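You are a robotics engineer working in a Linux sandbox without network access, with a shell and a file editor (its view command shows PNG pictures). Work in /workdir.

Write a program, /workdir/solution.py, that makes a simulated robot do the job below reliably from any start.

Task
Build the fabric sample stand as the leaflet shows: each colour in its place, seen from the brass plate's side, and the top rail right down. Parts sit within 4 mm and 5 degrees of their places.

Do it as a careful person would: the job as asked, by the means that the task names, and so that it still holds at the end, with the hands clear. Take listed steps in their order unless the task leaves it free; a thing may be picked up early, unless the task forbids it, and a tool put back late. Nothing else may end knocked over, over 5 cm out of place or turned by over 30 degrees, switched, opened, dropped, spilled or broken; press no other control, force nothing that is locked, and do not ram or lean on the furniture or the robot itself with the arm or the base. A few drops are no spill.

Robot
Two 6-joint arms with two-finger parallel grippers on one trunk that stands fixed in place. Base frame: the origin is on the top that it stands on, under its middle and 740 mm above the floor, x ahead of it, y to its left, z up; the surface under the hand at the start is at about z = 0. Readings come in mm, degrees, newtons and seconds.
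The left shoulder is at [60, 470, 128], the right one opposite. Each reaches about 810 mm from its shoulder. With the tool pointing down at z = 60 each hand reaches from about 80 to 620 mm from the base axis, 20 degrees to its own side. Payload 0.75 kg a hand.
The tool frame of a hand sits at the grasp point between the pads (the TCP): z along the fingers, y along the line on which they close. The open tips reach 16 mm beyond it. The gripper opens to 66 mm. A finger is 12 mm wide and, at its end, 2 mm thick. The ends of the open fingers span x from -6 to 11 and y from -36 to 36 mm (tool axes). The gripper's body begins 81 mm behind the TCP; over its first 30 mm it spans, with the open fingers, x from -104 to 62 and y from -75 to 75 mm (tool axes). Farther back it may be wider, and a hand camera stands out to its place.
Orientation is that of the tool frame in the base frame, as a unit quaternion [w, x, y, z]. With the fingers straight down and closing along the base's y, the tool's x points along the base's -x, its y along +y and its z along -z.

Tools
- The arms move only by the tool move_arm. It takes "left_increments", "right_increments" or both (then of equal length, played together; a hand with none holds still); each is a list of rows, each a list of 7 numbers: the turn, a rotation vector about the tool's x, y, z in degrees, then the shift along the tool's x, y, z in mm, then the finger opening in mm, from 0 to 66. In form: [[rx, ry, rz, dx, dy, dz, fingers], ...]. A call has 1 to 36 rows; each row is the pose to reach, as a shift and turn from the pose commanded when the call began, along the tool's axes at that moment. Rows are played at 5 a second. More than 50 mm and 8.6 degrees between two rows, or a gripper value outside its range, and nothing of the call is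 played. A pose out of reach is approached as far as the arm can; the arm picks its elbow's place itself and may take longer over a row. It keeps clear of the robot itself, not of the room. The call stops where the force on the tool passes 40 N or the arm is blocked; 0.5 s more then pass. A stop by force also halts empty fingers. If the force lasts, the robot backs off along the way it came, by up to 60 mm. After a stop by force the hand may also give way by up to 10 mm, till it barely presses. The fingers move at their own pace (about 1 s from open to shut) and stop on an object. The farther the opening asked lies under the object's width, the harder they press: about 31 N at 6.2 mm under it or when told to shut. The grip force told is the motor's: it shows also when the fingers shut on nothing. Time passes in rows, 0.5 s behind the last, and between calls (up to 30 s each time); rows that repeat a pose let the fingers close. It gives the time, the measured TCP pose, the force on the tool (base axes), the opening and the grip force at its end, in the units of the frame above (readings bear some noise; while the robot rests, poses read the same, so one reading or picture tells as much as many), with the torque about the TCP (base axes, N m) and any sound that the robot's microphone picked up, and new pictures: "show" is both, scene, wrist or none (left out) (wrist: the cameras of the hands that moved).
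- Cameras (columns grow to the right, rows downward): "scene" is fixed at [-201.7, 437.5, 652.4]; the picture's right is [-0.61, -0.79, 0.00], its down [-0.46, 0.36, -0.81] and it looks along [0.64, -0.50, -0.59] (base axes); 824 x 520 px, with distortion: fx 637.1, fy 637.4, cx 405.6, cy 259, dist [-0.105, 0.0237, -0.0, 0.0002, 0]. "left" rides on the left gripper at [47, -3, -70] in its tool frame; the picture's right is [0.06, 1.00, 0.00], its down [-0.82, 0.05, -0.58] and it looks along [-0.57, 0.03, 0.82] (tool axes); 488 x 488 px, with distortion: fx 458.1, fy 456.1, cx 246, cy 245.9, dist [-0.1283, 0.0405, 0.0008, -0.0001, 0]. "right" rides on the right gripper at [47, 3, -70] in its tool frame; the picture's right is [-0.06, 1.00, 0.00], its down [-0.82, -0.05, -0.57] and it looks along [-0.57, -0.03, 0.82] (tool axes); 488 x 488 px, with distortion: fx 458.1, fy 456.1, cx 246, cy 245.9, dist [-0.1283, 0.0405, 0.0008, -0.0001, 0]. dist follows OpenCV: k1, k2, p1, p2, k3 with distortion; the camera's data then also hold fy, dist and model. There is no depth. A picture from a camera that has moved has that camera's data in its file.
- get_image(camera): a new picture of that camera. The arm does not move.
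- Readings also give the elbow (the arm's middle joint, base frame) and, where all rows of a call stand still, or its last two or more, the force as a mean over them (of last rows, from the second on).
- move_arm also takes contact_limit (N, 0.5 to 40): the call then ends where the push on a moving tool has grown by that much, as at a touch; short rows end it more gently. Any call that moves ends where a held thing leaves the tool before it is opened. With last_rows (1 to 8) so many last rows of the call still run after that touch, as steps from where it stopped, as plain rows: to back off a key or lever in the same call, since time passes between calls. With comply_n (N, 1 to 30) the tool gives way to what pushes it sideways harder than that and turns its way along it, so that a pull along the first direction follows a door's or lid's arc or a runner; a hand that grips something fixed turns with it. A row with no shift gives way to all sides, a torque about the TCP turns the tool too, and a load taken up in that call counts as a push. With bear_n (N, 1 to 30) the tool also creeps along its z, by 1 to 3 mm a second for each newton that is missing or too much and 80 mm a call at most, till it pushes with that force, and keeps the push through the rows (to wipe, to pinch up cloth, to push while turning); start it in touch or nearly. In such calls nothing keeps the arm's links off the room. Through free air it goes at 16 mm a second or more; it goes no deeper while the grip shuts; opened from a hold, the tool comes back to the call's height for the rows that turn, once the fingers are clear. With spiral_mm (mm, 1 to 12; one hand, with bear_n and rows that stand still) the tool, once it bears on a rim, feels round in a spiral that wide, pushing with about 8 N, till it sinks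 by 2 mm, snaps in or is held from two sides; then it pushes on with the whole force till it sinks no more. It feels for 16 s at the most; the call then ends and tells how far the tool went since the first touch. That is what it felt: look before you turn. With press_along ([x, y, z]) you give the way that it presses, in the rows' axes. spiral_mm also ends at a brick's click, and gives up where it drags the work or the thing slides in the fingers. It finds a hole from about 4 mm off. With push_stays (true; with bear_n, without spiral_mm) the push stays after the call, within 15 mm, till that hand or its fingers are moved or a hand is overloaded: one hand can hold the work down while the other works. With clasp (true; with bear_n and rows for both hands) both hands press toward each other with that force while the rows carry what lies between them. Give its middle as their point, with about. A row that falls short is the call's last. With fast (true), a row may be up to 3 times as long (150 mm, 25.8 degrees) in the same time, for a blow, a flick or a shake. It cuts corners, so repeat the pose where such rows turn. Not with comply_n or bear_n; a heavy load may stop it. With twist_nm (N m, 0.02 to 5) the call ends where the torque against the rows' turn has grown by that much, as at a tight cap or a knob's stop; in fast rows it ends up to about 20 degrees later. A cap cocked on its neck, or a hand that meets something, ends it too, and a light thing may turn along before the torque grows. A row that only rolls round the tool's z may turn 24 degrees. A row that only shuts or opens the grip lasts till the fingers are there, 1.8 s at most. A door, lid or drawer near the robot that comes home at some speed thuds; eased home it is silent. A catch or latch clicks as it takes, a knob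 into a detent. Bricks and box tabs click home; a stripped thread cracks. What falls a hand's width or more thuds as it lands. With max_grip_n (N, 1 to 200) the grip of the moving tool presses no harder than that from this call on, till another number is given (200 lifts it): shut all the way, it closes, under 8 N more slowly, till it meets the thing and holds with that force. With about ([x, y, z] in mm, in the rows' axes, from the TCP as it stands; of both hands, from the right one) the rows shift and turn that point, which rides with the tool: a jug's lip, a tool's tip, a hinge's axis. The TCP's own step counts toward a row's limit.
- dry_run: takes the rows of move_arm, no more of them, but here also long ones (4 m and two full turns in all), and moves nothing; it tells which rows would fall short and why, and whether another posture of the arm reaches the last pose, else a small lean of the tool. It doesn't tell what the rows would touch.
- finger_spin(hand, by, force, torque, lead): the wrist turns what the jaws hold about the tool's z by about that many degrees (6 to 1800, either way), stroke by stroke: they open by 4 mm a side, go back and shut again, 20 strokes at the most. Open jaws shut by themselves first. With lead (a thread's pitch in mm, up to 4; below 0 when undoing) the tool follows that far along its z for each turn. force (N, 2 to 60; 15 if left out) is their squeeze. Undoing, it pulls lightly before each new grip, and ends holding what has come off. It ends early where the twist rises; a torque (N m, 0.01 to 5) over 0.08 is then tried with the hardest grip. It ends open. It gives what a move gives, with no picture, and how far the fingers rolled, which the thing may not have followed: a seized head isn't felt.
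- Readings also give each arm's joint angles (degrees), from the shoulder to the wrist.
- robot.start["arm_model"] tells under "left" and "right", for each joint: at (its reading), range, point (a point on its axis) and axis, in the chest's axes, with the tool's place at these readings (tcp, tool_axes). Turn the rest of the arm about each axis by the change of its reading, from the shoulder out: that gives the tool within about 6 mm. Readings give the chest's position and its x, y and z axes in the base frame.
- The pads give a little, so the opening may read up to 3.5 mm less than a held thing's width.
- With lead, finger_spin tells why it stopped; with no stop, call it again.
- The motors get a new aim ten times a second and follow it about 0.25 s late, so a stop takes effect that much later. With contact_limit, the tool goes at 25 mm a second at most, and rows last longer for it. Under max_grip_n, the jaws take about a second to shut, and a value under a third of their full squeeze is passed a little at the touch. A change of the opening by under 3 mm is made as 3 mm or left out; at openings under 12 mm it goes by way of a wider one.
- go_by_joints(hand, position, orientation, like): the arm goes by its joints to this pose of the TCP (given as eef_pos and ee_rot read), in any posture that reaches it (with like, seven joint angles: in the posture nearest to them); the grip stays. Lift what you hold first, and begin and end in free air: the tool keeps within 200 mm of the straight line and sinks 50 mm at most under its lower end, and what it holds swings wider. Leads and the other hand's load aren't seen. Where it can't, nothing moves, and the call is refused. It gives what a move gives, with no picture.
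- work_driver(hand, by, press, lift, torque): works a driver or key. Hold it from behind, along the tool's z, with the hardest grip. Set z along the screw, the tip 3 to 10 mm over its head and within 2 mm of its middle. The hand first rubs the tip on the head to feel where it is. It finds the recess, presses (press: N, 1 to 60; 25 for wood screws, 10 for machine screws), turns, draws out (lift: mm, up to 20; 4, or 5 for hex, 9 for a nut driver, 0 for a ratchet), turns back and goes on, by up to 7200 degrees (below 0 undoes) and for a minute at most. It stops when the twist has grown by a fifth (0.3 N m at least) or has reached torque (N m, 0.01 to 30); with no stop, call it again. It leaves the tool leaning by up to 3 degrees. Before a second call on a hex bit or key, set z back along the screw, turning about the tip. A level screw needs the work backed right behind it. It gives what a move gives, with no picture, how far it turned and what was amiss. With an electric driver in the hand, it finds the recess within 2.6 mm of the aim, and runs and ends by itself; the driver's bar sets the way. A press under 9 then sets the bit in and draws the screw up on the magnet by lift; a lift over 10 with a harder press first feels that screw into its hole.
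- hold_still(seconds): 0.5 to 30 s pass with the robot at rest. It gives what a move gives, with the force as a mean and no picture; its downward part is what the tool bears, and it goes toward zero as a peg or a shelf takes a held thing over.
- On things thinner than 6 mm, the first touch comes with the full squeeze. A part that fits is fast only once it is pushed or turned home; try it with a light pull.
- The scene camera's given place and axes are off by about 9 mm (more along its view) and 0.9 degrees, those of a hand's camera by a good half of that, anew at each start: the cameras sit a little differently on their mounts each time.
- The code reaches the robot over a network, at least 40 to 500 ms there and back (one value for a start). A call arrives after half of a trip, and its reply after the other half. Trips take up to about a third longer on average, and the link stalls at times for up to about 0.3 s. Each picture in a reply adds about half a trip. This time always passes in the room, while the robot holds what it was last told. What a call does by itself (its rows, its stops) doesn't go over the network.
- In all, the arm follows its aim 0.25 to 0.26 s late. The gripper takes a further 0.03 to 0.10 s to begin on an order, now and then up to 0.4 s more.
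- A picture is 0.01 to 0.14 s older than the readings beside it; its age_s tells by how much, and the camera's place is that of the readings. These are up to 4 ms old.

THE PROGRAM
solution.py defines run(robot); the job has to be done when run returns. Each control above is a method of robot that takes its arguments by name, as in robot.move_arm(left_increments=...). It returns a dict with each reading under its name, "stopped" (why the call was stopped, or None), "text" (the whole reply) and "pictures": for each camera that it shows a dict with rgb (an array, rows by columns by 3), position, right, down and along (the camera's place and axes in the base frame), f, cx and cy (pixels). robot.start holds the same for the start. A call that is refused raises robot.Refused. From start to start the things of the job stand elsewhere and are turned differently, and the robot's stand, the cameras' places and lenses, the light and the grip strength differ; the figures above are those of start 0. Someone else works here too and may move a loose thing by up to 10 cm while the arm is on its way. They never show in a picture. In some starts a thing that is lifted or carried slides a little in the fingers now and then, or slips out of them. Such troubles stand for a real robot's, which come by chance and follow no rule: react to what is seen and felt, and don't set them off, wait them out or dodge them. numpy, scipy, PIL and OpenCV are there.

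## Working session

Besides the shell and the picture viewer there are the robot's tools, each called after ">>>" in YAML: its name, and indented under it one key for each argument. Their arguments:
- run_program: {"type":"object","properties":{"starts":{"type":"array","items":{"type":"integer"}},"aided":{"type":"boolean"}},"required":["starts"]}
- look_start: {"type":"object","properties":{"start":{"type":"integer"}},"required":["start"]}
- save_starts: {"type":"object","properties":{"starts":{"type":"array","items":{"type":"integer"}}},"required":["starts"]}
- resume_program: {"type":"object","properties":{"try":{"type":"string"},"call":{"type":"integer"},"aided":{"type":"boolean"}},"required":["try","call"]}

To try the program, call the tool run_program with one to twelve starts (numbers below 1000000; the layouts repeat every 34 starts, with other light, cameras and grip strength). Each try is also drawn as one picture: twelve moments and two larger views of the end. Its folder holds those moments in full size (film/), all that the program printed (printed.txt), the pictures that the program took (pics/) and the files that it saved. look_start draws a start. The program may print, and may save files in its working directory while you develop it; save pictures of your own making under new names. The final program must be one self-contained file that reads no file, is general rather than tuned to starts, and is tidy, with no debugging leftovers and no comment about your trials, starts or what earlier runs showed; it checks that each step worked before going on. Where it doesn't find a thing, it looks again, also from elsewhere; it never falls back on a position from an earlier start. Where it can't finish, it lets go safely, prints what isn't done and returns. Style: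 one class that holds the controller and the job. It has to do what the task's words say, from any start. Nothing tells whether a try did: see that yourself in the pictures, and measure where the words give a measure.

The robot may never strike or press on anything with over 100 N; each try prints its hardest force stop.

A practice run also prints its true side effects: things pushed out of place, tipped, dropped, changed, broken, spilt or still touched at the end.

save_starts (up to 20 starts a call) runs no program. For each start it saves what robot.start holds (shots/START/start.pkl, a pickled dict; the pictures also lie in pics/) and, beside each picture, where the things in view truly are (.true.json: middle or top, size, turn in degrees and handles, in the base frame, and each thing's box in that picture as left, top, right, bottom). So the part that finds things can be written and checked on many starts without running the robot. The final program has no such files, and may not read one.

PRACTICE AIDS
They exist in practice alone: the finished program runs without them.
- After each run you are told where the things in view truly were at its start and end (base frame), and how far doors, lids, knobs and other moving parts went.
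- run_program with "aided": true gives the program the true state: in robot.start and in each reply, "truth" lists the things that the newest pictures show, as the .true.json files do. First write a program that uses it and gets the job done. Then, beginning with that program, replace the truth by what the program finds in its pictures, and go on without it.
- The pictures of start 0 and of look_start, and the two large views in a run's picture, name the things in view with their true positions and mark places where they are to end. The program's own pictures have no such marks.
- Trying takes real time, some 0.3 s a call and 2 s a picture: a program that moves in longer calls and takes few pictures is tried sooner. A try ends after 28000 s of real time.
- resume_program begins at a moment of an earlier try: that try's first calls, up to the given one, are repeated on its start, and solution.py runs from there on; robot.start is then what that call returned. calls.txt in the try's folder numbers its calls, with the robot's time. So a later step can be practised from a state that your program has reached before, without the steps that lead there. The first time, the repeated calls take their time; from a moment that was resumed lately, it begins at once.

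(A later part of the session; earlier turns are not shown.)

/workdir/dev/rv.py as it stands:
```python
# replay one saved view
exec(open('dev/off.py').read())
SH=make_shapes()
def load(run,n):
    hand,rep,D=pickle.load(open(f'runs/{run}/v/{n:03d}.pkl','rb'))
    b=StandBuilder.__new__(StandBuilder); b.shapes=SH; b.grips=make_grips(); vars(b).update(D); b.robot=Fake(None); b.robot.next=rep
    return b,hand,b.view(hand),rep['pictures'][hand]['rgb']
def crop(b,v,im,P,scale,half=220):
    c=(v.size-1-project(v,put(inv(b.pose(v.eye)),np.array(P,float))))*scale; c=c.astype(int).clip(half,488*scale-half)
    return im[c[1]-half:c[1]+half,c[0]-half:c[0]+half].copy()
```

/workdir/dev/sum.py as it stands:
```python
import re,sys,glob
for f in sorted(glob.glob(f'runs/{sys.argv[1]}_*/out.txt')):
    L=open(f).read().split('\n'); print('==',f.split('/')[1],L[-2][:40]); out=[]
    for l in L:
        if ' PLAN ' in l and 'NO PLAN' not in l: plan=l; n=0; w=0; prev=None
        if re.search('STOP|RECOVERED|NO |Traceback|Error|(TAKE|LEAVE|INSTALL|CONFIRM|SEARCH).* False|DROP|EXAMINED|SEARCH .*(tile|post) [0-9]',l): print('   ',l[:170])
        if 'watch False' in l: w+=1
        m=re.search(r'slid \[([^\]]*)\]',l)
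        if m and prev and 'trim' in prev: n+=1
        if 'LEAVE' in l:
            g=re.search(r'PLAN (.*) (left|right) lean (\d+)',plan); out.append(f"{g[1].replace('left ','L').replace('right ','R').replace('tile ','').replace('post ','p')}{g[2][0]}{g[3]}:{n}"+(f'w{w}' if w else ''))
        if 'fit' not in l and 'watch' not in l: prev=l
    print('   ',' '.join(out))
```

>>> run_program:
  starts: [103,136,138,140,142,144,145,147,149,150,152,153]
  aided: true

```text
start 103: the program ran to its end; ended at 1935 s after 935 calls; force stops 0; side effects: none; picture: runs/037_start103/film.png
truly, at the start (base frame, mm): grooved post middle [578.0, 267.0, 81.0], turned -112.0 degrees; grooved post middle [559.0, 222.0, 81.0], turned -112.0 degrees; grooved post middle [541.0, 178.0, 81.0], turned -112.0 degrees; grooved post middle [523.0, 134.0, 81.0], turned -112.0 degrees; grooved post middle [505.0, 89.0, 81.0], turned -112.0 degrees; fabric tile middle [211.0, -354.0, 34.0], turned -100.0 degrees; fabric tile middle [276.0, 145.0, 34.0], turned -88.0 degrees; fabric tile middle [180.0, 142.0, 34.0], turned -88.0 degrees; fabric tile middle [305.0, -370.0, 34.0], turned -100.0 degrees; fabric tile middle [324.0, 146.0, 34.0], turned -88.0 degrees; fabric tile middle [258.0, -362.0, 34.0], turned -100.0 degrees; fabric tile middle [163.0, -346.0, 34.0], turned -100.0 degrees; fabric tile middle [228.0, 144.0, 34.0], turned -88.0 degrees; top rail middle [451.0, -226.0, 10.0], turned -87.0 degrees; sample stand base middle [335.0, -100.0, 17.0], turned -90.0 degrees; tile holder middle [252.0, 144.0, 10.0], turned -88.0 degrees
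truly, at the end (base frame, mm): grooved post middle [335.0, -236.0, 85.0], turned -90.0 degrees; grooved post middle [335.0, -168.0, 85.0], turned -90.0 degrees; grooved post middle [336.0, -100.0, 85.0], turned -90.0 degrees; grooved post middle [335.0, -32.0, 85.0], turned -90.0 degrees; grooved post middle [335.0, 36.0, 85.0], turned -90.0 degrees; fabric tile middle [335.0, 3.0, 62.0], turned -90.0 degrees; fabric tile middle [335.0, -66.0, 62.0], turned -90.0 degrees; fabric tile middle [335.0, -133.0, 62.0], turned -90.0 degrees; fabric tile middle [335.0, -202.0, 62.0], turned -90.0 degrees; fabric tile middle [335.0, 3.0, 119.0], turned -89.0 degrees; fabric tile middle [336.0, -65.0, 119.0], turned -90.0 degrees; fabric tile middle [336.0, -133.0, 119.0], turned -90.0 degrees; fabric tile middle [336.0, -201.0, 119.0], turned -90.0 degrees; top rail middle [335.0, -99.0, 159.0], turned -90.0 degrees; tile holder middle [233.0, -358.0, 10.0], turned -100.0 degrees; model window middle [467.0, 575.0, 76.0], turned -90.0 degrees
The stand is built.

start 136: the program ran to its end; ended at 2042 s after 965 calls; force stops 0; side effects: none; picture: runs/037_start136/film.png
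truly, at the start (base frame, mm): grooved post middle [587.0, 254.0, 81.0], turned -115.0 degrees; grooved post middle [567.0, 210.0, 81.0], turned -115.0 degrees; grooved post middle [547.0, 166.0, 81.0], turned -115.0 degrees; grooved post middle [527.0, 123.0, 81.0], turned -115.0 degrees; grooved post middle [507.0, 79.0, 81.0], turned -115.0 degrees; fabric tile middle [305.0, -394.0, 34.0], turned -111.0 degrees; fabric tile middle [375.0, 188.0, 34.0], turned -105.0 degrees; fabric tile middle [283.0, 214.0, 34.0], turned -105.0 degrees; fabric tile middle [395.0, -428.0, 34.0], turned -111.0 degrees; fabric tile middle [422.0, 176.0, 34.0], turned -105.0 degrees; fabric tile middle [350.0, -411.0, 34.0], turned -111.0 degrees; fabric tile middle [260.0, -377.0, 34.0], turned -111.0 degrees; fabric tile middle [329.0, 201.0, 34.0], turned -105.0 degrees; top rail middle [468.0, -136.0, 10.0], turned 85.0 degrees; tile holder middle [352.0, 195.0, 10.0], turned -105.0 degrees; tile holder middle [327.0, -403.0, 10.0], turned -111.0 degrees
truly, at the end (base frame, mm): grooved post middle [335.0, -236.0, 85.0], turned -90.0 degrees; grooved post middle [335.0, -168.0, 85.0], turned -89.0 degrees; grooved post middle [335.0, -100.0, 85.0], turned -90.0 degrees; grooved post middle [335.0, -32.0, 85.0], turned -90.0 degrees; grooved post middle [335.0, 36.0, 85.0], turned -90.0 degrees; fabric tile middle [336.0, 3.0, 62.0], turned -90.0 degrees; fabric tile middle [335.0, -66.0, 62.0], turned -90.0 degrees; fabric tile middle [335.0, -133.0, 62.0], turned -90.0 degrees; fabric tile middle [335.0, -202.0, 62.0], turned -90.0 degrees; fabric tile middle [336.0, 3.0, 119.0], turned -90.0 degrees; fabric tile middle [335.0, -65.0, 119.0], turned -91.0 degrees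; fabric tile middle [335.0, -133.0, 119.0], turned -89.0 degrees; fabric tile middle [336.0, -202.0, 119.0], turned -90.0 degrees; top rail middle [335.0, -98.0, 159.0], turned 90.0 degrees; model vase middle [313.0, 472.0, 19.0], turned -90.0 degrees; tile holder middle [327.0, -403.0, 10.0], turned -111.0 degrees
the rail slipped out of the fingers
The stand is built.

start 138: the program ran to its end; ended at 1548 s after 634 calls; force stops 0; side effects: none; picture: runs/037_start138/film.png
truly, at the start (base frame, mm): grooved post middle [509.0, 309.0, 81.0], turned -79.0 degrees; grooved post middle [518.0, 262.0, 81.0], turned -79.0 degrees; grooved post middle [527.0, 214.0, 81.0], turned -79.0 degrees; grooved post middle [536.0, 167.0, 81.0], turned -79.0 degrees; grooved post middle [545.0, 120.0, 81.0], turned -79.0 degrees; fabric tile middle [282.0, -296.0, 34.0], turned -90.0 degrees; fabric tile middle [309.0, 240.0, 34.0], turned -66.0 degrees; fabric tile middle [221.0, 202.0, 34.0], turned -66.0 degrees; fabric tile middle [378.0, -295.0, 34.0], turned -90.0 degrees; fabric tile middle [353.0, 259.0, 34.0], turned -66.0 degrees; fabric tile middle [330.0, -295.0, 34.0], turned -90.0 degrees; fabric tile middle [234.0, -296.0, 34.0], turned -90.0 degrees; fabric tile middle [265.0, 221.0, 34.0], turned -66.0 degrees; top rail middle [453.0, -282.0, 10.0], turned -97.0 degrees; tile holder middle [306.0, -296.0, 10.0], turned -90.0 degrees; model vase middle [313.0, 522.0, 19.0], turned -90.0 degrees
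truly, at the end (base frame, mm): grooved post middle [335.0, -186.0, 85.0], turned -90.0 degrees; grooved post middle [335.0, -118.0, 85.0], turned -90.0 degrees; grooved post middle [335.0, -50.0, 85.0], turned -90.0 degrees; grooved post middle [335.0, 18.0, 85.0], turned -90.0 degrees; grooved post middle [335.0, 86.0, 85.0], turned -90.0 degrees; fabric tile middle [335.0, 52.0, 62.0], turned -89.0 degrees; fabric tile middle [335.0, -16.0, 62.0], turned -90.0 degrees; fabric tile middle [336.0, -84.0, 62.0], turned -90.0 degrees; fabric tile middle [335.0, -152.0, 62.0], turned -90.0 degrees; fabric tile middle [335.0, 52.0, 119.0], turned -90.0 degrees; fabric tile middle [335.0, -16.0, 119.0], turned -90.0 degrees; fabric tile middle [335.0, -84.0, 119.0], turned -89.0 degrees; fabric tile middle [336.0, -152.0, 119.0], turned -90.0 degrees; top rail middle [335.0, -49.0, 159.0], turned -90.0 degrees; tile holder middle [306.0, -295.0, 10.0], turned -90.0 degrees; model vase middle [313.0, 522.0, 19.0], turned -90.0 degrees
The stand is built.

start 140: the program ran to its end; ended at 1425 s after 612 calls; force stops 0; side effects: none; picture: runs/037_start140/film.png
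truly, at the start (base frame, mm): grooved post middle [549.0, 263.0, 81.0], turned -98.0 degrees; grooved post middle [543.0, 216.0, 81.0], turned -98.0 degrees; grooved post middle [537.0, 168.0, 81.0], turned -98.0 degrees; grooved post middle [530.0, 120.0, 81.0], turned -98.0 degrees; grooved post middle [524.0, 73.0, 81.0], turned -98.0 degrees; fabric tile middle [265.0, -335.0, 34.0], turned -97.0 degrees; fabric tile middle [240.0, 196.0, 34.0], turned -113.0 degrees; fabric tile middle [360.0, -346.0, 34.0], turned -97.0 degrees; fabric tile middle [372.0, 140.0, 34.0], turned -113.0 degrees; fabric tile middle [313.0, -341.0, 34.0], turned -97.0 degrees; fabric tile middle [217.0, -330.0, 34.0], turned -97.0 degrees; fabric tile middle [284.0, 177.0, 34.0], turned -113.0 degrees; top rail middle [466.0, -249.0, 10.0], turned -91.0 degrees; sample stand base middle [335.0, -100.0, 17.0], turned -90.0 degrees; tile holder middle [306.0, 168.0, 10.0], turned -113.0 degrees; model vase middle [313.0, 472.0, 19.0], turned -90.0 degrees
truly, at the end (base frame, mm): grooved post middle [335.0, -236.0, 85.0], turned -90.0 degrees; grooved post middle [335.0, -168.0, 85.0], turned -90.0 degrees; grooved post middle [335.0, -100.0, 85.0], turned -90.0 degrees; grooved post middle [335.0, -32.0, 85.0], turned -90.0 degrees; grooved post middle [335.0, 36.0, 85.0], turned -90.0 degrees; fabric tile middle [335.0, 3.0, 62.0], turned -90.0 degrees; fabric tile middle [335.0, -66.0, 62.0], turned -90.0 degrees; fabric tile middle [335.0, -134.0, 62.0], turned -90.0 degrees; fabric tile middle [335.0, -201.0, 62.0], turned -90.0 degrees; fabric tile middle [335.0, 2.0, 119.0], turned -90.0 degrees; fabric tile middle [336.0, -65.0, 119.0], turned -90.0 degrees; fabric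 tile middle [335.0, -133.0, 119.0], turned -90.0 degrees; fabric tile middle [335.0, -202.0, 119.0], turned -89.0 degrees; top rail middle [336.0, -99.0, 159.0], turned -90.0 degrees; tile holder middle [288.0, -338.0, 10.0], turned -97.0 degrees; model vase middle [313.0, 472.0, 19.0], turned -90.0 degrees
The stand is built.

start 142: the program ran to its end; ended at 1659 s after 640 calls; force stops 0; side effects: none; picture: runs/037_start142/film.png
truly, at the start (base frame, mm): grooved post middle [475.0, 336.0, 81.0], turned -78.0 degrees; grooved post middle [485.0, 289.0, 81.0], turned -78.0 degrees; grooved post middle [495.0, 242.0, 81.0], turned -78.0 degrees; grooved post middle [505.0, 195.0, 81.0], turned -78.0 degrees; grooved post middle [514.0, 148.0, 81.0], turned -78.0 degrees; fabric tile middle [259.0, -314.0, 34.0], turned -94.0 degrees; fabric tile middle [348.0, 237.0, 34.0], turned -88.0 degrees; fabric tile middle [252.0, 233.0, 34.0], turned -88.0 degrees; fabric tile middle [355.0, -320.0, 34.0], turned -94.0 degrees; fabric tile middle [396.0, 239.0, 34.0], turned -88.0 degrees; fabric tile middle [307.0, -317.0, 34.0], turned -94.0 degrees; fabric tile middle [211.0, -311.0, 34.0], turned -94.0 degrees; fabric tile middle [300.0, 235.0, 34.0], turned -88.0 degrees; top rail middle [445.0, -167.0, 10.0], turned -83.0 degrees; tile holder middle [283.0, -315.0, 10.0], turned -94.0 degrees; model vase middle [313.0, 522.0, 19.0], turned -90.0 degrees
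truly, at the end (base frame, mm): grooved post middle [335.0, -185.0, 85.0], turned -90.0 degrees; grooved post middle [335.0, -118.0, 85.0], turned -90.0 degrees; grooved post middle [335.0, -50.0, 85.0], turned -90.0 degrees; grooved post middle [335.0, 18.0, 85.0], turned -90.0 degrees; grooved post middle [335.0, 86.0, 85.0], turned -90.0 degrees; fabric tile middle [335.0, 52.0, 62.0], turned -90.0 degrees; fabric tile middle [335.0, -16.0, 62.0], turned -90.0 degrees; fabric tile middle [335.0, -84.0, 62.0], turned -90.0 degrees; fabric tile middle [335.0, -151.0, 62.0], turned -90.0 degrees; fabric tile middle [335.0, 52.0, 119.0], turned -90.0 degrees; fabric tile middle [335.0, -16.0, 119.0], turned -89.0 degrees; fabric tile middle [336.0, -84.0, 119.0], turned -90.0 degrees; fabric tile middle [335.0, -152.0, 119.0], turned -90.0 degrees; top rail middle [336.0, -48.0, 159.0], turned -90.0 degrees; tile holder middle [282.0, -315.0, 10.0], turned -93.0 degrees; model vase middle [313.0, 522.0, 19.0], turned -90.0 degrees
The stand is built.

start 144: the program ran to its end; ended at 1648 s after 607 calls; force stops 0; side effects: none; picture: runs/037_start144/film.png
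truly, at the start (base frame, mm): grooved post middle [535.0, 313.0, 81.0], turned -87.0 degrees; grooved post middle [538.0, 265.0, 81.0], turned -87.0 degrees; grooved post middle [540.0, 217.0, 81.0], turned -87.0 degrees; grooved post middle [543.0, 169.0, 81.0], turned -87.0 degrees; grooved post middle [546.0, 121.0, 81.0], turned -87.0 degrees; fabric tile middle [314.0, -329.0, 34.0], turned -116.0 degrees; fabric tile middle [406.0, 255.0, 34.0], turned -73.0 degrees; fabric tile middle [314.0, 228.0, 34.0], turned -73.0 degrees; fabric tile middle [401.0, -372.0, 34.0], turned -116.0 degrees; fabric tile middle [452.0, 269.0, 34.0], turned -73.0 degrees; fabric tile middle [358.0, -350.0, 34.0], turned -116.0 degrees; fabric tile middle [271.0, -308.0, 34.0], turned -116.0 degrees; fabric tile middle [360.0, 242.0, 34.0], turned -73.0 degrees; top rail middle [476.0, -272.0, 10.0], turned -91.0 degrees; tile holder middle [336.0, -340.0, 10.0], turned -116.0 degrees; tile holder middle [383.0, 248.0, 10.0], turned -73.0 degrees
truly, at the end (base frame, mm): grooved post middle [335.0, -186.0, 85.0], turned -90.0 degrees; grooved post middle [335.0, -118.0, 85.0], turned -90.0 degrees; grooved post middle [335.0, -50.0, 85.0], turned -90.0 degrees; grooved post middle [335.0, 18.0, 85.0], turned -90.0 degrees; grooved post middle [335.0, 86.0, 85.0], turned -90.0 degrees; fabric tile middle [335.0, 53.0, 62.0], turned -90.0 degrees; fabric tile middle [335.0, -15.0, 62.0], turned -90.0 degrees; fabric tile middle [336.0, -83.0, 62.0], turned -90.0 degrees; fabric tile middle [335.0, -153.0, 62.0], turned -90.0 degrees; fabric tile middle [335.0, 53.0, 119.0], turned -90.0 degrees; fabric tile middle [335.0, -15.0, 119.0], turned -90.0 degrees; fabric tile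 middle [336.0, -83.0, 119.0], turned -90.0 degrees; fabric tile middle [336.0, -151.0, 119.0], turned -90.0 degrees; top rail middle [335.0, -50.0, 159.0], turned -90.0 degrees; tile holder middle [337.0, -340.0, 10.0], turned -116.0 degrees; model vase middle [313.0, 522.0, 19.0], turned -90.0 degrees
The stand is built.

start 145: the program ran to its end; ended at 1386 s after 628 calls; force stops 0; side effects: none; picture: runs/037_start145/film.png
truly, at the start (base frame, mm): grooved post middle [497.0, 313.0, 81.0], turned -77.0 degrees; grooved post middle [508.0, 267.0, 81.0], turned -77.0 degrees; grooved post middle [519.0, 220.0, 81.0], turned -77.0 degrees; grooved post middle [530.0, 173.0, 81.0], turned -77.0 degrees; grooved post middle [541.0, 126.0, 81.0], turned -77.0 degrees; fabric tile middle [277.0, -315.0, 34.0], turned -112.0 degrees; fabric tile middle [329.0, 210.0, 34.0], turned -75.0 degrees; fabric tile middle [237.0, 185.0, 34.0], turned -75.0 degrees; fabric tile middle [366.0, -350.0, 34.0], turned -112.0 degrees; fabric tile middle [376.0, 222.0, 34.0], turned -75.0 degrees; fabric tile middle [322.0, -332.0, 34.0], turned -112.0 degrees; fabric tile middle [233.0, -297.0, 34.0], turned -112.0 degrees; fabric tile middle [283.0, 198.0, 34.0], turned -75.0 degrees; top rail middle [462.0, -221.0, 10.0], turned -86.0 degrees; sample stand base middle [335.0, -50.0, 17.0], turned -90.0 degrees; tile holder middle [306.0, 204.0, 10.0], turned -75.0 degrees
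truly, at the end (base frame, mm): grooved post middle [335.0, -186.0, 85.0], turned -90.0 degrees; grooved post middle [335.0, -118.0, 85.0], turned -91.0 degrees; grooved post middle [335.0, -50.0, 85.0], turned -90.0 degrees; grooved post middle [335.0, 18.0, 85.0], turned -90.0 degrees; grooved post middle [335.0, 86.0, 85.0], turned -90.0 degrees; fabric tile middle [335.0, 53.0, 62.0], turned -90.0 degrees; fabric tile middle [335.0, -16.0, 62.0], turned -90.0 degrees; fabric tile middle [336.0, -83.0, 62.0], turned -90.0 degrees; fabric tile middle [335.0, -152.0, 62.0], turned -90.0 degrees; fabric tile middle [335.0, 53.0, 119.0], turned -90.0 degrees; fabric tile middle [335.0, -15.0, 119.0], turned -90.0 degrees; fabric tile middle [336.0, -83.0, 119.0], turned -90.0 degrees; fabric tile middle [335.0, -152.0, 119.0], turned -90.0 degrees; top rail middle [335.0, -49.0, 159.0], turned -90.0 degrees; tile holder middle [300.0, -324.0, 10.0], turned -112.0 degrees; model vase middle [313.0, 522.0, 19.0], turned -90.0 degrees
The stand is built.

start 147: the program ran to its end; ended at 1458 s after 589 calls; force stops 0; side effects: none; picture: runs/037_start147/film.png
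truly, at the start (base frame, mm): grooved post middle [501.0, 315.0, 81.0], turned -70.0 degrees; grooved post middle [518.0, 270.0, 81.0], turned -70.0 degrees; grooved post middle [534.0, 225.0, 81.0], turned -70.0 degrees; grooved post middle [551.0, 180.0, 81.0], turned -70.0 degrees; grooved post middle [568.0, 135.0, 81.0], turned -70.0 degrees; fabric tile middle [311.0, -348.0, 34.0], turned -66.0 degrees; fabric tile middle [266.0, 221.0, 34.0], turned -119.0 degrees; fabric tile middle [182.0, 267.0, 34.0], turned -119.0 degrees; fabric tile middle [399.0, -309.0, 34.0], turned -66.0 degrees; fabric tile middle [308.0, 198.0, 34.0], turned -119.0 degrees; fabric tile middle [355.0, -328.0, 34.0], turned -66.0 degrees; fabric tile middle [267.0, -367.0, 34.0], turned -66.0 degrees; fabric tile middle [224.0, 244.0, 34.0], turned -119.0 degrees; top rail middle [483.0, -236.0, 10.0], turned -91.0 degrees; tile holder middle [333.0, -338.0, 10.0], turned -66.0 degrees; model drawer middle [390.0, 513.0, 10.0], turned -90.0 degrees
truly, at the end (base frame, mm): grooved post middle [335.0, -186.0, 85.0], turned -90.0 degrees; grooved post middle [335.0, -117.0, 85.0], turned -90.0 degrees; grooved post middle [335.0, -50.0, 85.0], turned -90.0 degrees; grooved post middle [335.0, 18.0, 85.0], turned -90.0 degrees; grooved post middle [335.0, 86.0, 85.0], turned -90.0 degrees; fabric tile middle [335.0, 53.0, 62.0], turned -90.0 degrees; fabric tile middle [335.0, -16.0, 62.0], turned -90.0 degrees; fabric tile middle [335.0, -84.0, 62.0], turned -90.0 degrees; fabric tile middle [335.0, -151.0, 62.0], turned -90.0 degrees; fabric tile middle [335.0, 53.0, 119.0], turned -90.0 degrees; fabric tile middle [336.0, -15.0, 119.0], turned -90.0 degrees; fabric tile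 middle [335.0, -83.0, 119.0], turned -89.0 degrees; fabric tile middle [335.0, -151.0, 119.0], turned -90.0 degrees; top rail middle [336.0, -49.0, 159.0], turned -90.0 degrees; tile holder middle [336.0, -337.0, 10.0], turned -66.0 degrees; model vase middle [313.0, 522.0, 19.0], turned -90.0 degrees
The stand is built.

start 149: the program ran to its end; ended at 1514 s after 682 calls; force stops 0; side effects: none; picture: runs/037_start149/film.png
truly, at the start (base frame, mm): grooved post middle [570.0, 358.0, 81.0], turned -117.0 degrees; grooved post middle [548.0, 315.0, 81.0], turned -117.0 degrees; grooved post middle [526.0, 273.0, 81.0], turned -117.0 degrees; grooved post middle [504.0, 230.0, 81.0], turned -117.0 degrees; grooved post middle [482.0, 187.0, 81.0], turned -117.0 degrees; fabric tile middle [178.0, -268.0, 34.0], turned -80.0 degrees; fabric tile middle [247.0, 250.0, 34.0], turned -84.0 degrees; fabric tile middle [151.0, 240.0, 34.0], turned -84.0 degrees; fabric tile middle [273.0, -252.0, 34.0], turned -80.0 degrees; fabric tile middle [294.0, 255.0, 34.0], turned -84.0 degrees; fabric tile middle [225.0, -260.0, 34.0], turned -80.0 degrees; fabric tile middle [131.0, -276.0, 34.0], turned -80.0 degrees; fabric tile middle [199.0, 245.0, 34.0], turned -84.0 degrees; top rail middle [452.0, -145.0, 10.0], turned -80.0 degrees; model drawer middle [390.0, 563.0, 10.0], turned -90.0 degrees; model vase middle [313.0, 572.0, 19.0], turned -90.0 degrees
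truly, at the end (base frame, mm): grooved post middle [335.0, -136.0, 85.0], turned -90.0 degrees; grooved post middle [335.0, -68.0, 85.0], turned -90.0 degrees; grooved post middle [335.0, 0.0, 85.0], turned -90.0 degrees; grooved post middle [335.0, 68.0, 85.0], turned -90.0 degrees; grooved post middle [335.0, 136.0, 85.0], turned -91.0 degrees; fabric tile middle [335.0, 102.0, 62.0], turned -89.0 degrees; fabric tile middle [335.0, 34.0, 62.0], turned -90.0 degrees; fabric tile middle [335.0, -34.0, 62.0], turned -90.0 degrees; fabric tile middle [336.0, -102.0, 62.0], turned -90.0 degrees; fabric tile middle [335.0, 102.0, 119.0], turned -90.0 degrees; fabric tile middle [335.0, 34.0, 119.0], turned -89.0 degrees; fabric tile middle [335.0, -34.0, 119.0], turned -90.0 degrees; fabric tile middle [335.0, -101.0, 119.0], turned -90.0 degrees; top rail middle [335.0, 1.0, 159.0], turned -90.0 degrees; tile holder middle [201.0, -264.0, 10.0], turned -80.0 degrees; tile holder middle [223.0, 247.0, 10.0], turned -84.0 degrees
The stand is built.

start 150: the program ran to its end; ended at 1736 s after 669 calls; force stops 0; side effects: none; picture: runs/037_start150/film.png
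truly, at the start (base frame, mm): grooved post middle [481.0, 351.0, 81.0], turned -86.0 degrees; grooved post middle [484.0, 303.0, 81.0], turned -86.0 degrees; grooved post middle [487.0, 256.0, 81.0], turned -86.0 degrees; grooved post middle [490.0, 208.0, 81.0], turned -86.0 degrees; grooved post middle [493.0, 160.0, 81.0], turned -86.0 degrees; fabric tile middle [241.0, -283.0, 34.0], turned -87.0 degrees; fabric tile middle [347.0, 204.0, 34.0], turned -96.0 degrees; fabric tile middle [252.0, 214.0, 34.0], turned -96.0 degrees; fabric tile middle [337.0, -278.0, 34.0], turned -87.0 degrees; fabric tile middle [395.0, 198.0, 34.0], turned -96.0 degrees; fabric tile middle [289.0, -280.0, 34.0], turned -87.0 degrees; fabric tile middle [194.0, -286.0, 34.0], turned -87.0 degrees; fabric tile middle [299.0, 209.0, 34.0], turned -96.0 degrees; top rail middle [464.0, -265.0, 10.0], turned -83.0 degrees; tile holder middle [265.0, -282.0, 10.0], turned -87.0 degrees; tile holder middle [323.0, 206.0, 10.0], turned -96.0 degrees
truly, at the end (base frame, mm): grooved post middle [335.0, -186.0, 85.0], turned -90.0 degrees; grooved post middle [335.0, -118.0, 85.0], turned -90.0 degrees; grooved post middle [335.0, -50.0, 85.0], turned -90.0 degrees; grooved post middle [335.0, 18.0, 85.0], turned -90.0 degrees; grooved post middle [335.0, 86.0, 85.0], turned -90.0 degrees; fabric tile middle [336.0, 52.0, 62.0], turned -90.0 degrees; fabric tile middle [335.0, -15.0, 62.0], turned -90.0 degrees; fabric tile middle [335.0, -83.0, 62.0], turned -90.0 degrees; fabric tile middle [335.0, -151.0, 62.0], turned -90.0 degrees; fabric tile middle [336.0, 53.0, 119.0], turned -89.0 degrees; fabric tile middle [336.0, -15.0, 119.0], turned -90.0 degrees; fabric tile middle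 [336.0, -83.0, 119.0], turned -90.0 degrees; fabric tile middle [335.0, -151.0, 119.0], turned -90.0 degrees; top rail middle [336.0, -49.0, 159.0], turned -90.0 degrees; tile holder middle [265.0, -282.0, 10.0], turned -87.0 degrees; model vase middle [313.0, 522.0, 19.0], turned -90.0 degrees
The stand is built.

start 152: the program ran to its end; ended at 1607 s after 635 calls; force stops 0; side effects: none; picture: runs/037_start152/film.png
truly, at the start (base frame, mm): grooved post middle [489.0, 355.0, 81.0], turned -89.0 degrees; grooved post middle [490.0, 307.0, 81.0], turned -89.0 degrees; grooved post middle [491.0, 259.0, 81.0], turned -89.0 degrees; grooved post middle [492.0, 211.0, 81.0], turned -89.0 degrees; grooved post middle [493.0, 163.0, 81.0], turned -89.0 degrees; fabric tile middle [267.0, -270.0, 34.0], turned -74.0 degrees; fabric tile middle [200.0, 257.0, 34.0], turned -108.0 degrees; fabric tile middle [109.0, 286.0, 34.0], turned -108.0 degrees; fabric tile middle [359.0, -243.0, 34.0], turned -74.0 degrees; fabric tile middle [246.0, 242.0, 34.0], turned -108.0 degrees; fabric tile middle [313.0, -257.0, 34.0], turned -74.0 degrees; fabric tile middle [220.0, -283.0, 34.0], turned -74.0 degrees; fabric tile middle [154.0, 272.0, 34.0], turned -108.0 degrees; top rail middle [431.0, -219.0, 10.0], turned -91.0 degrees; tile holder middle [290.0, -263.0, 10.0], turned -74.0 degrees; tile holder middle [177.0, 264.0, 10.0], turned -108.0 degrees
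truly, at the end (base frame, mm): grooved post middle [285.0, -136.0, 85.0], turned -90.0 degrees; grooved post middle [285.0, -68.0, 85.0], turned -90.0 degrees; grooved post middle [285.0, 0.0, 85.0], turned -90.0 degrees; grooved post middle [285.0, 68.0, 85.0], turned -90.0 degrees; grooved post middle [285.0, 135.0, 85.0], turned -90.0 degrees; fabric tile middle [285.0, 102.0, 62.0], turned -90.0 degrees; fabric tile middle [285.0, 34.0, 62.0], turned -90.0 degrees; fabric tile middle [285.0, -34.0, 62.0], turned -90.0 degrees; fabric tile middle [285.0, -102.0, 62.0], turned -90.0 degrees; fabric tile middle [285.0, 102.0, 119.0], turned -90.0 degrees; fabric tile middle [285.0, 34.0, 119.0], turned -90.0 degrees; fabric tile middle [284.0, -33.0, 119.0], turned -90.0 degrees; fabric tile middle [285.0, -102.0, 119.0], turned -90.0 degrees; top rail middle [285.0, 2.0, 159.0], turned -90.0 degrees; tile holder middle [177.0, 264.0, 10.0], turned -108.0 degrees; tile holder middle [294.0, -262.0, 10.0], turned -74.0 degrees
The stand is built.

start 153: the program ran to its end; ended at 1529 s after 634 calls; force stops 0; side effects: none; picture: runs/037_start153/film.png
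truly, at the start (base frame, mm): grooved post middle [500.0, 321.0, 81.0], turned -72.0 degrees; grooved post middle [515.0, 275.0, 81.0], turned -72.0 degrees; grooved post middle [530.0, 229.0, 81.0], turned -72.0 degrees; grooved post middle [545.0, 184.0, 81.0], turned -72.0 degrees; grooved post middle [559.0, 138.0, 81.0], turned -72.0 degrees; fabric tile middle [321.0, -333.0, 34.0], turned -107.0 degrees; fabric tile middle [234.0, 210.0, 34.0], turned -110.0 degrees; fabric tile middle [144.0, 243.0, 34.0], turned -110.0 degrees; fabric tile middle [413.0, -361.0, 34.0], turned -107.0 degrees; fabric tile middle [279.0, 193.0, 34.0], turned -110.0 degrees; fabric tile middle [367.0, -347.0, 34.0], turned -107.0 degrees; fabric tile middle [275.0, -319.0, 34.0], turned -107.0 degrees; fabric tile middle [189.0, 227.0, 34.0], turned -110.0 degrees; top rail middle [480.0, -255.0, 10.0], turned -90.0 degrees; tile holder middle [344.0, -340.0, 10.0], turned -107.0 degrees; model vase middle [313.0, 522.0, 19.0], turned -90.0 degrees
truly, at the end (base frame, mm): grooved post middle [335.0, -186.0, 85.0], turned -90.0 degrees; grooved post middle [335.0, -118.0, 85.0], turned -90.0 degrees; grooved post middle [335.0, -50.0, 85.0], turned -90.0 degrees; grooved post middle [335.0, 18.0, 85.0], turned -90.0 degrees; grooved post middle [335.0, 86.0, 85.0], turned -90.0 degrees; fabric tile middle [335.0, 52.0, 62.0], turned -90.0 degrees; fabric tile middle [336.0, -16.0, 62.0], turned -90.0 degrees; fabric tile middle [335.0, -83.0, 62.0], turned -90.0 degrees; fabric tile middle [335.0, -152.0, 62.0], turned -90.0 degrees; fabric tile middle [336.0, 52.0, 119.0], turned -90.0 degrees; fabric tile middle [335.0, -15.0, 119.0], turned -89.0 degrees; fabric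 tile middle [335.0, -83.0, 119.0], turned -90.0 degrees; fabric tile middle [335.0, -152.0, 119.0], turned -90.0 degrees; top rail middle [336.0, -49.0, 159.0], turned -90.0 degrees; tile holder middle [342.0, -340.0, 10.0], turned -107.0 degrees; model vase middle [313.0, 522.0, 19.0], turned -90.0 degrees
The stand is built.
```

```bash
cd /workdir; python3 dev/sum.py 037; grep -n -A200 'PLAN rail' runs/037_start136/out.txt | grep -v ' fit ' | cut -c1-220 | head -120
```

```text
== 037_start103 [932 t1920 c311] MARK rail
    [160 t307 c59] NO ROUTE left [ 26.45 -33.55 109.05  -1.28  94.29   6.41] [ 78.68  42.21  60.36 -29.33  30.86  70.01]
    [537 t912 c118] TAKE left tile 2 False 23.0 [ -6.1  41.9 -99.2  -2.5   2.3  -0.7]
    [570 t1044 c176] RECOVERED left tile 2 True
    [577 t1064 c179] TAKE left tile 2 False 23.0 [ -4.1  44.6 -95.9  -1.9   2.1  -1.4]
    [611 t1202 c241] RECOVERED left tile 2 True
    p4l35:1 p4r15:1w1 p3l35:1 p3r15:1 p2l45:1 p1l35:2 p0l35:1 R1r30:1 L2r30:1 L0r30:1 R3r0:1 L3l20:1 R2r10:1 R0r0:1 L1r30:1 railr0:3
== 037_start136 [962 t2028 c238] MARK rail
    [907 t1851 c191] STOP stopped in row 12 (right hand): the held thing left the tool; the commanded pose is now the measured one [66.0, 0.0] [[196.8, -54.2, 260.2], [469.0,
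    [933 t1958 c231] RECOVERED rail True
    p4l35:1 p4r15:1 p3l35:1 p3r15:1 p2l35:1 p2r15:1 p1l35:1 p0l35:1 R1r30:1 L2l40:1 L0r40:1 R3r0:1 L3l30:1 R2r10:1 R0r0:1 L1l0:0 L1r0:1 railr10:1
== 037_start138 [631 t1532 c150] MARK rail
    p4l60:1 p3l45:1 p2l35:1 p1l25:1 p0l35:2 R1r40:1 L2l20:1 L0l30:1 R3r0:1 L3l10:1 R2r20:1 R0r10:1 L1l0:0 L1r0:1 railr10:1
== 037_start140 [609 t1411 c153] MARK rail
    p4l60:1 p4r15:1 p3l60:1 p2l45:1 p1l35:1 p0l35:1 R1r30:1 L2r40:1 L0r40:1 R3r10:1 L3l30:1 R2r10:1 R0r0:1 L1r40:1 railr0:1
== 037_start142 [637 t1644 c160] MARK rail
    p4l60:1 p3l45:1 p2l35:1 p1l15:1 p0l25:1 R1r40:1 L2l30:1 L0l40:1 R3r0:1 L3l10:1 R2r20:1 R0r10:1 L1l0:0 L1r0:1 railr10:1
== 037_start144 [604 t1633 c158] MARK rail
    p4l60:1 p3l45:1 p2l35:1 p1l35:1 p0l45:1 R1r40:1 L2l30:1 L0l40:1 R3r0:1 L3l10:1 R2r20:1 R0r10:1 L1l0:0 L1r0:1 railr10:1
== 037_start145 [625 t1372 c151] MARK rail
    p4l60:2 p3l45:1 p2l35:1 p1l25:1 p0l35:1 R1r30:1 L2l30:1 L0r40:1 R3r0:1 L3l10:1 R2r20:1 R0r10:1 L1l0:0 L1r0:1 railr10:1
== 037_start147 [586 t1444 c149] MARK rail
    p4l60:1 p3l45:1 p2l35:1 p1l35:1 p0l45:1 R1r40:1 L2l30:1 L0l40:1 R3r0:1 L3l20:1 R2r20:1 R0r10:1 L1l0:0 L1r0:1 railr10:1
== 037_start149 [679 t1500 c167] MARK rail
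    p4l45:1 p4r15:1 p3l35:1 p2l35:1 p1l15:1 p0l15:1 R1r40:1 L2l20:1 L0l20:1 R3r0:1 L3l10:1 R2r30:1 R0r20:1 L1l40:1 railr20:1
== 037_start150 [666 t1720 c173] MARK rail
    p4l60:3 p3l45:1 p2l35:1 p1l15:1 p0l25:1 R1r40:1 L2l30:1 L0l40:1 R3r10:1 L3l10:1 R2r20:1 R0r10:1 L1l0:0 L1r0:1 railr10:2
== 037_start152 [631 t1589 c172] MARK rail
    p4l45:1 p3l35:1 p2l15:1 p1l15:1 p0l25:1 R1r40:1 L2l10:1 L0l20:1 R3r0:1 L3l0:1 R2r30:1 R0r10:1 L1l30:1 railr20:1
== 037_start153 [631 t1514 c156] MARK rail
    p4l60:1 p3l45:1 p2l35:1 p1l25:1 p0l35:1 R1r40:1 L2l30:1 L0l40:1 R3r0:1 L3l10:1 R2r20:1 R0r10:1 L1r40:1 railr10:1
537:[900 t1832 c191] PLAN rail right lean 0 [-0. -1.] to [ 338. -101.  148.    0.    0.    0.] fall 0.0
539-[904 t1844 c191]   trim 0 [ 0.1 -0.9 -0.7] [-0.   0.  -0.3]
540-[905 t1846 c191]   trim 0 [ 0.1 -0.2 -0.2] [-0.1  0.1 -0.1]
541-[907 t1851 c191] HEARD stopped in row 12 (right hand): the held thing left the tool; the commanded pose is now the measured one
542-[907 t1851 c191] STOP stopped in row 12 (right hand): the held thing left the tool; the commanded pose is now the measured one [66.0, 0.0] [[196.8, -54.2, 260.2], [469.0, -138.0, 56.9]]
543-[907 t1851 c191] RECOVER rail
544-[907 t1851 c191] MARK mishap
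545-[917 t1880 c199] spot 148 base 0.54 [ 337.6 -101.8   -0.     0.     0.     0.3]
546-[919 t1892 c206] spot 149 base 0.39 [ 337.8 -101.8   -0.1    0.     0.     0.3]
547-[919 t1892 c206] SEARCH base right [ 337.8 -101.8   -0.1    0.     0.     0.3]
548-[922 t1907 c213] spot 150 right rack 0.77 [ 327.5 -404.9   -0.1    0.     0.   -20.7]
549-[922 t1907 c213] SEARCH right rack right [ 327.5 -404.9   -0.1    0.     0.   -20.7]
550-[925 t1921 c219] spot 151 left rack 0.87 [355.7 192.9  -0.    0.    0.  -14.7]
551-[925 t1921 c219] SEARCH left rack left [355.7 192.9  -0.    0.    0.  -14.7]
552-[928 t1934 c224] spot 152 post rack 0.88 [550.1 165.5  -0.    0.    0.  -24.5]
553-[930 t1942 c228] spot 153 post rack 0.91 [550.  165.5   0.    0.    0.  -24.5]
554-[930 t1942 c228] SEARCH post rack left [550.  165.5   0.    0.    0.  -24.5]
555-[933 t1958 c231] spot 154 rail 0.72 [ 470.1 -139.4   -0.1   -0.    -0.    -6.3]
556-[933 t1958 c231] SEARCH rail right [ 470.1 -139.4   -0.1   -0.    -0.    -6.3]
557-[933 t1958 c231] RECOVERED rail True
558:[933 t1958 c232] PLAN rail right lean 10 [-0. -1.] to [ 338. -102.  148.    0.    0.    0.] fall 0.0
560-[938 t1972 c232]   trim 1 [0.3 0.  0.1] [-0.1  0.1  0.2]
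561-[939 t1975 c232]   trim 0 [ 0.2 -0.9 -0.7] [-0.2 -0.1  0. ]
562-[941 t1980 c232] TAKE rail True 33.5 [ 0.   0.3  1.3 -0.   0.   0. ]
565-[944 t1993 c236]   CENTRE [ 0. -0.  0. -0.  0.  0.]
567-[944 t1993 c236]   watch True hd -36 rel [-1.1 -2.3 32.4 -0.2  0.3  0.2] slip [-0.  -1.2  0.1 -0.   0.2 -0. ] est [ 336.8 -104.   190.9] [-0.2  0.3  0.4] true ([334.0, -101.0, 191.0], 90.0, 0)
569-[946 t1998 c236]   slid [ 0.2 -0.8 15.4 -0.3  0.2  0. ] [2.5, 1.7, 7.2] 33.5
570-[949 t2002 c236]   trim 3 [-0.3 -0.4  5.8 -0.3 -0.4  6.9] [ 0.2  0.5 -0. ]
573-[950 t2003 c236]   watch True hd -36 rel [-0.2 -0.5 15.5  0.2  0.5 -0. ] slip [-0.2 -1.5  0.5 -0.1  0.1  0.1] est [ 337.8 -102.3  173.9] [0.2 0.5 0.3] true ([335.0, -100.0, 174.0], 90.0, 0)
576-[952 t2008 c237]   watch True hd -58 rel [ 0.6 -0.3 17.2  0.5  0.2  0. ] slip [-0.2 -1.5  0.5 -0.1  0.1  0.1] est [ 338.6 -102.1  175.6] [0.5 0.2 0.3] true ([335.0, -100.0, 175.0], 90.0, 0)
577-[954 t2012 c237]   trim 2 [-0.4 -0.6  5.4 -0.6 -0.6  6.5] [0.2 0.5 0. ]
580-[955 t2013 c237]   watch True hd -58 rel [-0.5 -0.7 14.5  0.2  0.5  0.1] slip [-0.2 -1.5  0.5 -0.1  0.1  0.1] est [ 337.5 -102.5  172.9] [0.2 0.5 0.4] true ([334.0, -100.0, 173.0], 90.0, 0)
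581-[955 t2013 c237]   trim 0 [-0.3 -0.7  5.5 -0.8 -0.7  6.5] [0.2 0.5 0.1]
582-[956 t2016 c237]   slid [-0.   0.1  1.  -0.9  1.5  0. ] dip 12.0 [ 0.02  1.54  0.22  0.01 -0.29  0.06] [-12.7, -13.1, -5.7]
583-[957 t2018 c237]   slid [ 1.   1.   0.9 -0.7  1.3 -0.1] dip 5.4 [-0.02  0.04 -0.03 -0.01 -0.32  0.02] [-7.9, -9.2, 3.0]
584-[958 t2020 c237]   slid [ 0.8  1.2  1.   0.5 -0.4 -0.1] [14.7, 15.7, 5.6] 33.5
586-[962 t2028 c238] CONFIRM rail True base est [ 338.7 -100.7  159.2] [-0.1  0.2 -0.1] true ([335.0, -98.0, 159.0], 90.0, 0)
587-[962 t2028 c238] LEAVE rail True [ 0.7  1.   0.8 -0.1  0.2 -0.3] est [ 338.7 -100.7  159.2] [-0.1  0.2 -0.1] true ([335.0, -98.0, 159.0], 90.0, 0)
588-[962 t2028 c238] INSTALL rail True
589-[962 t2028 c238] MARK rail
```

```bash
cd /workdir; f=runs/037_start103/out.txt; grep -n -E 'PLAN left tile 2|TAKE left tile 2|NO ROUTE' $f | cut -c1-200; n=$(grep -n 'PLAN left tile 2' $f | head -1 | cut -d: -f1); sed -n "$((n-2)),$((n+8))p" $f | cut -c1-240; n=$(grep -n 'PLAN left tile 2' $f | sed -n 2p | cut -d: -f1); sed -n "$((n)),$((n+6))p" $f | cut -c1-240;  n=$(grep -n 'PLAN left tile 2' $f | sed -n 3p | cut -d: -f1); sed -n "$((n)),$((n+6))p" $f | cut -c1-240; n=$(grep -n 'NO ROUTE' $f | head -1 | cut -d: -f1); sed -n "$((n-6)),$((n+8))p" $f | cut -c1-240; sed -n '525,540p' runs/037_start103/calls.txt; grep -n -A40 'PLAN rail' $f | grep -v ' fit ' | cut -c1-220 | head -5
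```

```text
67:[160 t307 c59] NO ROUTE left [ 26.45 -33.55 109.05  -1.28  94.29   6.41] [ 78.68  42.21  60.36 -29.33  30.86  70.01]
295:[530 t891 c118] PLAN left tile 2 right lean 40 [-0.  -0.8] to [335. -63.  34.  -0.   0.   0.] fall 76.0
297:[537 t912 c118] TAKE left tile 2 False 23.0 [ -6.1  41.9 -99.2  -2.5   2.3  -0.7]
320:[570 t1044 c179] PLAN left tile 2 right lean 40 [-0.  -0.8] to [336. -63.  34.  -0.   0.  -0.] fall 80.0
322:[577 t1064 c179] TAKE left tile 2 False 23.0 [ -4.1  44.6 -95.9  -1.9   2.1  -1.4]
346:[611 t1202 c243] PLAN left tile 2 right lean 30 [-0.  -0.9] to [336. -63.  34.  -0.   0.  -0.] fall 72.0
350:[623 t1232 c244] TAKE left tile 2 True 11.0 [ 0.   1.4  0.6  0.5  0.  -0. ]
[530 t891 c115] INSTALL right tile 1 True
[530 t891 c115] MARK right tile 1
[530 t891 c118] PLAN left tile 2 right lean 40 [-0.  -0.8] to [335. -63.  34.  -0.   0.   0.] fall 76.0
[533 t904 c118] fit 86 r {'left rack': 0.94, 'left tile 0': 0.0, 'left tile 1': 1.0, 'left tile 2': 1.0, 'left tile 3': 1.0} [ 1.2 -0.7 -0.4 -0.  -0.   0.1]
[537 t912 c118] TAKE left tile 2 False 23.0 [ -6.1  41.9 -99.2  -2.5   2.3  -0.7]
[537 t912 c118] RECOVER left tile 2
[537 t912 c118] MARK mishap
[544 t930 c126] spot 87 base 0.56 [335.4 -96.9   0.2  -0.    0.1  -0.1]
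[546 t941 c135] spot 88 base 0.59 [335.5 -96.8   0.1  -0.    0.1  -0. ]
[546 t941 c135] SEARCH base right [335.5 -96.8   0.1  -0.    0.1  -0. ]
[549 t958 c142] spot 89 right rack 0.77 [ 231.  -357.1   -0.1   -0.    -0.    -9.5]
[570 t1044 c179] PLAN left tile 2 right lean 40 [-0.  -0.8] to [336. -63.  34.  -0.   0.  -0.] fall 80.0
[573 t1056 c179] fit 98 r {'left rack': 0.94, 'left tile 0': 0.62, 'left tile 1': 0.97, 'left tile 2': 0.97, 'left tile 3': 1.0} [ 1.4 -1.  -0.3 -0.  -0.1  0.1]
[577 t1064 c179] TAKE left tile 2 False 23.0 [ -4.1  44.6 -95.9  -1.9   2.1  -1.4]
[577 t1064 c179] RECOVER left tile 2
[577 t1064 c179] MARK mishap
[583 t1083 c187] spot 99 base 0.55 [335.5 -96.9   0.2  -0.    0.1  -0.1]
[585 t1094 c196] spot 100 base 0.57 [335.7 -96.6   0.1  -0.    0.   -0.1]
[611 t1202 c243] PLAN left tile 2 right lean 30 [-0.  -0.9] to [336. -63.  34.  -0.   0.  -0.] fall 72.0
[614 t1215 c244] fit 111 r {'left rack': 0.92, 'left tile 0': 0.25, 'left tile 1': 1.0, 'left tile 2': 1.0, 'left tile 3': 1.0} [ 1.5 -0.9 -0.3  0.  -0.   0.1]
[618 t1222 c244]   trim 2 [-0.5  0.5 -0.6] [-0.2  0.1  0. ]
[621 t1227 c244]   trim 2 [-0.5  0.6  0.4] [ 0.  -0.  -0.1]
[623 t1232 c244] TAKE left tile 2 True 11.0 [ 0.   1.4  0.6  0.5  0.  -0. ]
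[626 t1249 c246] fit 112 l {'base': 0.64, 'right tile 1': 1.0, 'post 0': 0.78, 'post 1': 0.69, 'post 2': 0.88, 'post 3': 0.97, 'post 4': 0.93} [-0.1 -0.1 -0.1  0.1  0.1  0.2]
[626 t1249 c246] fit 112 l {'left tile 2': 0.95} [ 1.4 -0.3 -0.1  0.7 -0.1  0.5]
[136 t274 c51] LEAVE post 4 True [-0.1  0.  -0.1 -0.2 -0.4  0.3] est [335.5 -28.5  84.6] [-0.2 -0.2  0.3] true ([335.0, -32.0, 85.0], -90.0, 0)
[150 t0 c54] PLAN post 4 right lean 15 [-0. -1.] to [ 336. -233.   12.   -0.    0.    0.] fall 0.0
[154 t292 c54] fit 30 r {'base': 0.98, 'post 4': 0.91} [ 0.3 -0.  -0.3  0.  -0.   0. ]
[156 t295 c54]   trim 0 [-1.3 -0.2  1.3] [-0.  -0.1  0.3]
[157 t298 c54]   trim 0 [ 0.1 -0.  -0. ] [-0.1  0.3  0.2]
[159 t303 c54] TAKE post 4 True 20.9 [0.  0.1 1.4 0.1 0.  0. ]
[160 t307 c59] NO ROUTE left [ 26.45 -33.55 109.05  -1.28  94.29   6.41] [ 78.68  42.21  60.36 -29.33  30.86  70.01]
[160 t307 c59]   watch False hd -16 rel [-0.3 -0.5 45.8 -0.2 -0.   0.1] slip [ 0.  0. -0. -0. -0.  0.] est [ 336.1 -233.1  130.5] [-0.2  0.2  0.1] true ([337.0, -236.0, 130.0], -90.0, 1)
[162 t320 c59] fit 31 l {'base': 1.0} [ 0.6  0.2 -0.2  0.2 -0.2 -0. ]
[162 t320 c59] fit 31 l {'post 4': 0.99} [ 1.  -0.1  0.5 -0.3 -0.1 -0.4]
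[162 t320 c59]   watch True hd -59 rel [ 0.3 -1.3 46.6 -0.4 -0.2 -0.4] slip [ 0.3 -0.3  0.5 -0.3 -0.1 -0.2] est [ 336.2 -233.5  131.4] [-0.4 -0.  -0.3] true ([336.0, -237.0, 130.0], -90.0, 1)
[163 t321 c60] fit 32 r {'post 4': 0.95} [ 0.1 -0.1 -0.3 -0.1  0.   0.1]
[164 t324 c60]   slid [ 1.7 -1.7 27.2 -0.3 -0.2 -0.2] [0.3, 0.9, 6.6] 20.9
[165 t325 c60]   trim 1 [0.8 0.7 6.4 0.8 0.7 6.3] [-0.1 -0.2  0.1]
[166 t326 c60] fit 33 l {'base': 1.0} [ 0.2 -0.2 -0.1  0.  -0.1 -0. ]
525 882.7 s move_arm
526 883.5 s move_arm
527 885.5 s move_arm
528 888.0 s move_arm
529 890.6 s move_arm
530 891.4 s move_arm
531 900.0 s move_arm
532 903.6 s move_arm
533 904.4 s move_arm
534 906.1 s move_arm
535 907.8 s move_arm
536 908.8 s move_arm
537 912.4 s move_arm
538 913.8 s move_arm
539 921.6 s move_arm
540 922.3 s move_arm
570:[864 t1782 c297] PLAN rail right lean 0 [-0. -1.] to [336. -97. 149.   0.   0.   0.] fall 0.0
572-[869 t1794 c298]   trim 1 [0.2 0.9 0.8] [-0.   0.3 -0.3]
573-[870 t1796 c298]   trim 0 [ 0.4 -0.2 -0.4] [-0.2  0.1  0.1]
574-[872 t1802 c298] TAKE rail True 33.5 [ 0.   0.5  1.   0.2 -0.  -0. ]
577-[876 t1822 c301]   CENTRE [-0.  0.  0.  0.  0. -0.]
```

```bash
cd /workdir; cat dev/tl.py dev/vs.py; ls runs/037_start103 | head -40
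```

```text
exec(open('dev/rv.py').read())
import re
def fix(b):
    for k,n in b.nodes.items():
        if not hasattr(n,'tint'): n.tint=getattr(b,'tints',{}).get(k,shades(TINT.get(n.kind,(0,0,0))))
def st(run,n):
    b=StandBuilder.__new__(StandBuilder); b.shapes=SH; b.grips=make_grips(); vars(b).update(pickle.load(open(f'runs/{run}/state_{n}.pkl','rb'))); fix(b); return b
def aim(b,v):
    e=b.pose(v.eye); return e[:3,3]-e[:3,2]*e[2,3]/e[2,2]
import sys,glob,cv2; sys.path.insert(0,'dev'); from logsheet import grid
run,cols,size=sys.argv[1],int(sys.argv[2]),int(sys.argv[3]); F=sorted(glob.glob(f'runs/{run}/v/*.jpg'))
if len(sys.argv)>4:
    N=[]
    for a in sys.argv[4:]: N+=list(range(int(a.split('-')[0]),int(a.split('-')[-1])+1))
    F=[f for f in F if int(f.split('/')[-1][:3]) in N]
grid([cv2.imread(f) for f in F],'dev/a.png',cols,size)
calls.txt
film
film.png
moves.pkl
out.txt
pics
printed.txt
solution.py
state_182.pkl
state_313.pkl
state_369.pkl
state_440.pkl
state_493.pkl
state_51.pkl
state_530.pkl
state_537.pkl
state_577.pkl
state_650.pkl
state_684.pkl
state_715.pkl
state_749.pkl
state_782.pkl
state_827.pkl
state_864.pkl
state_932.pkl
v
```

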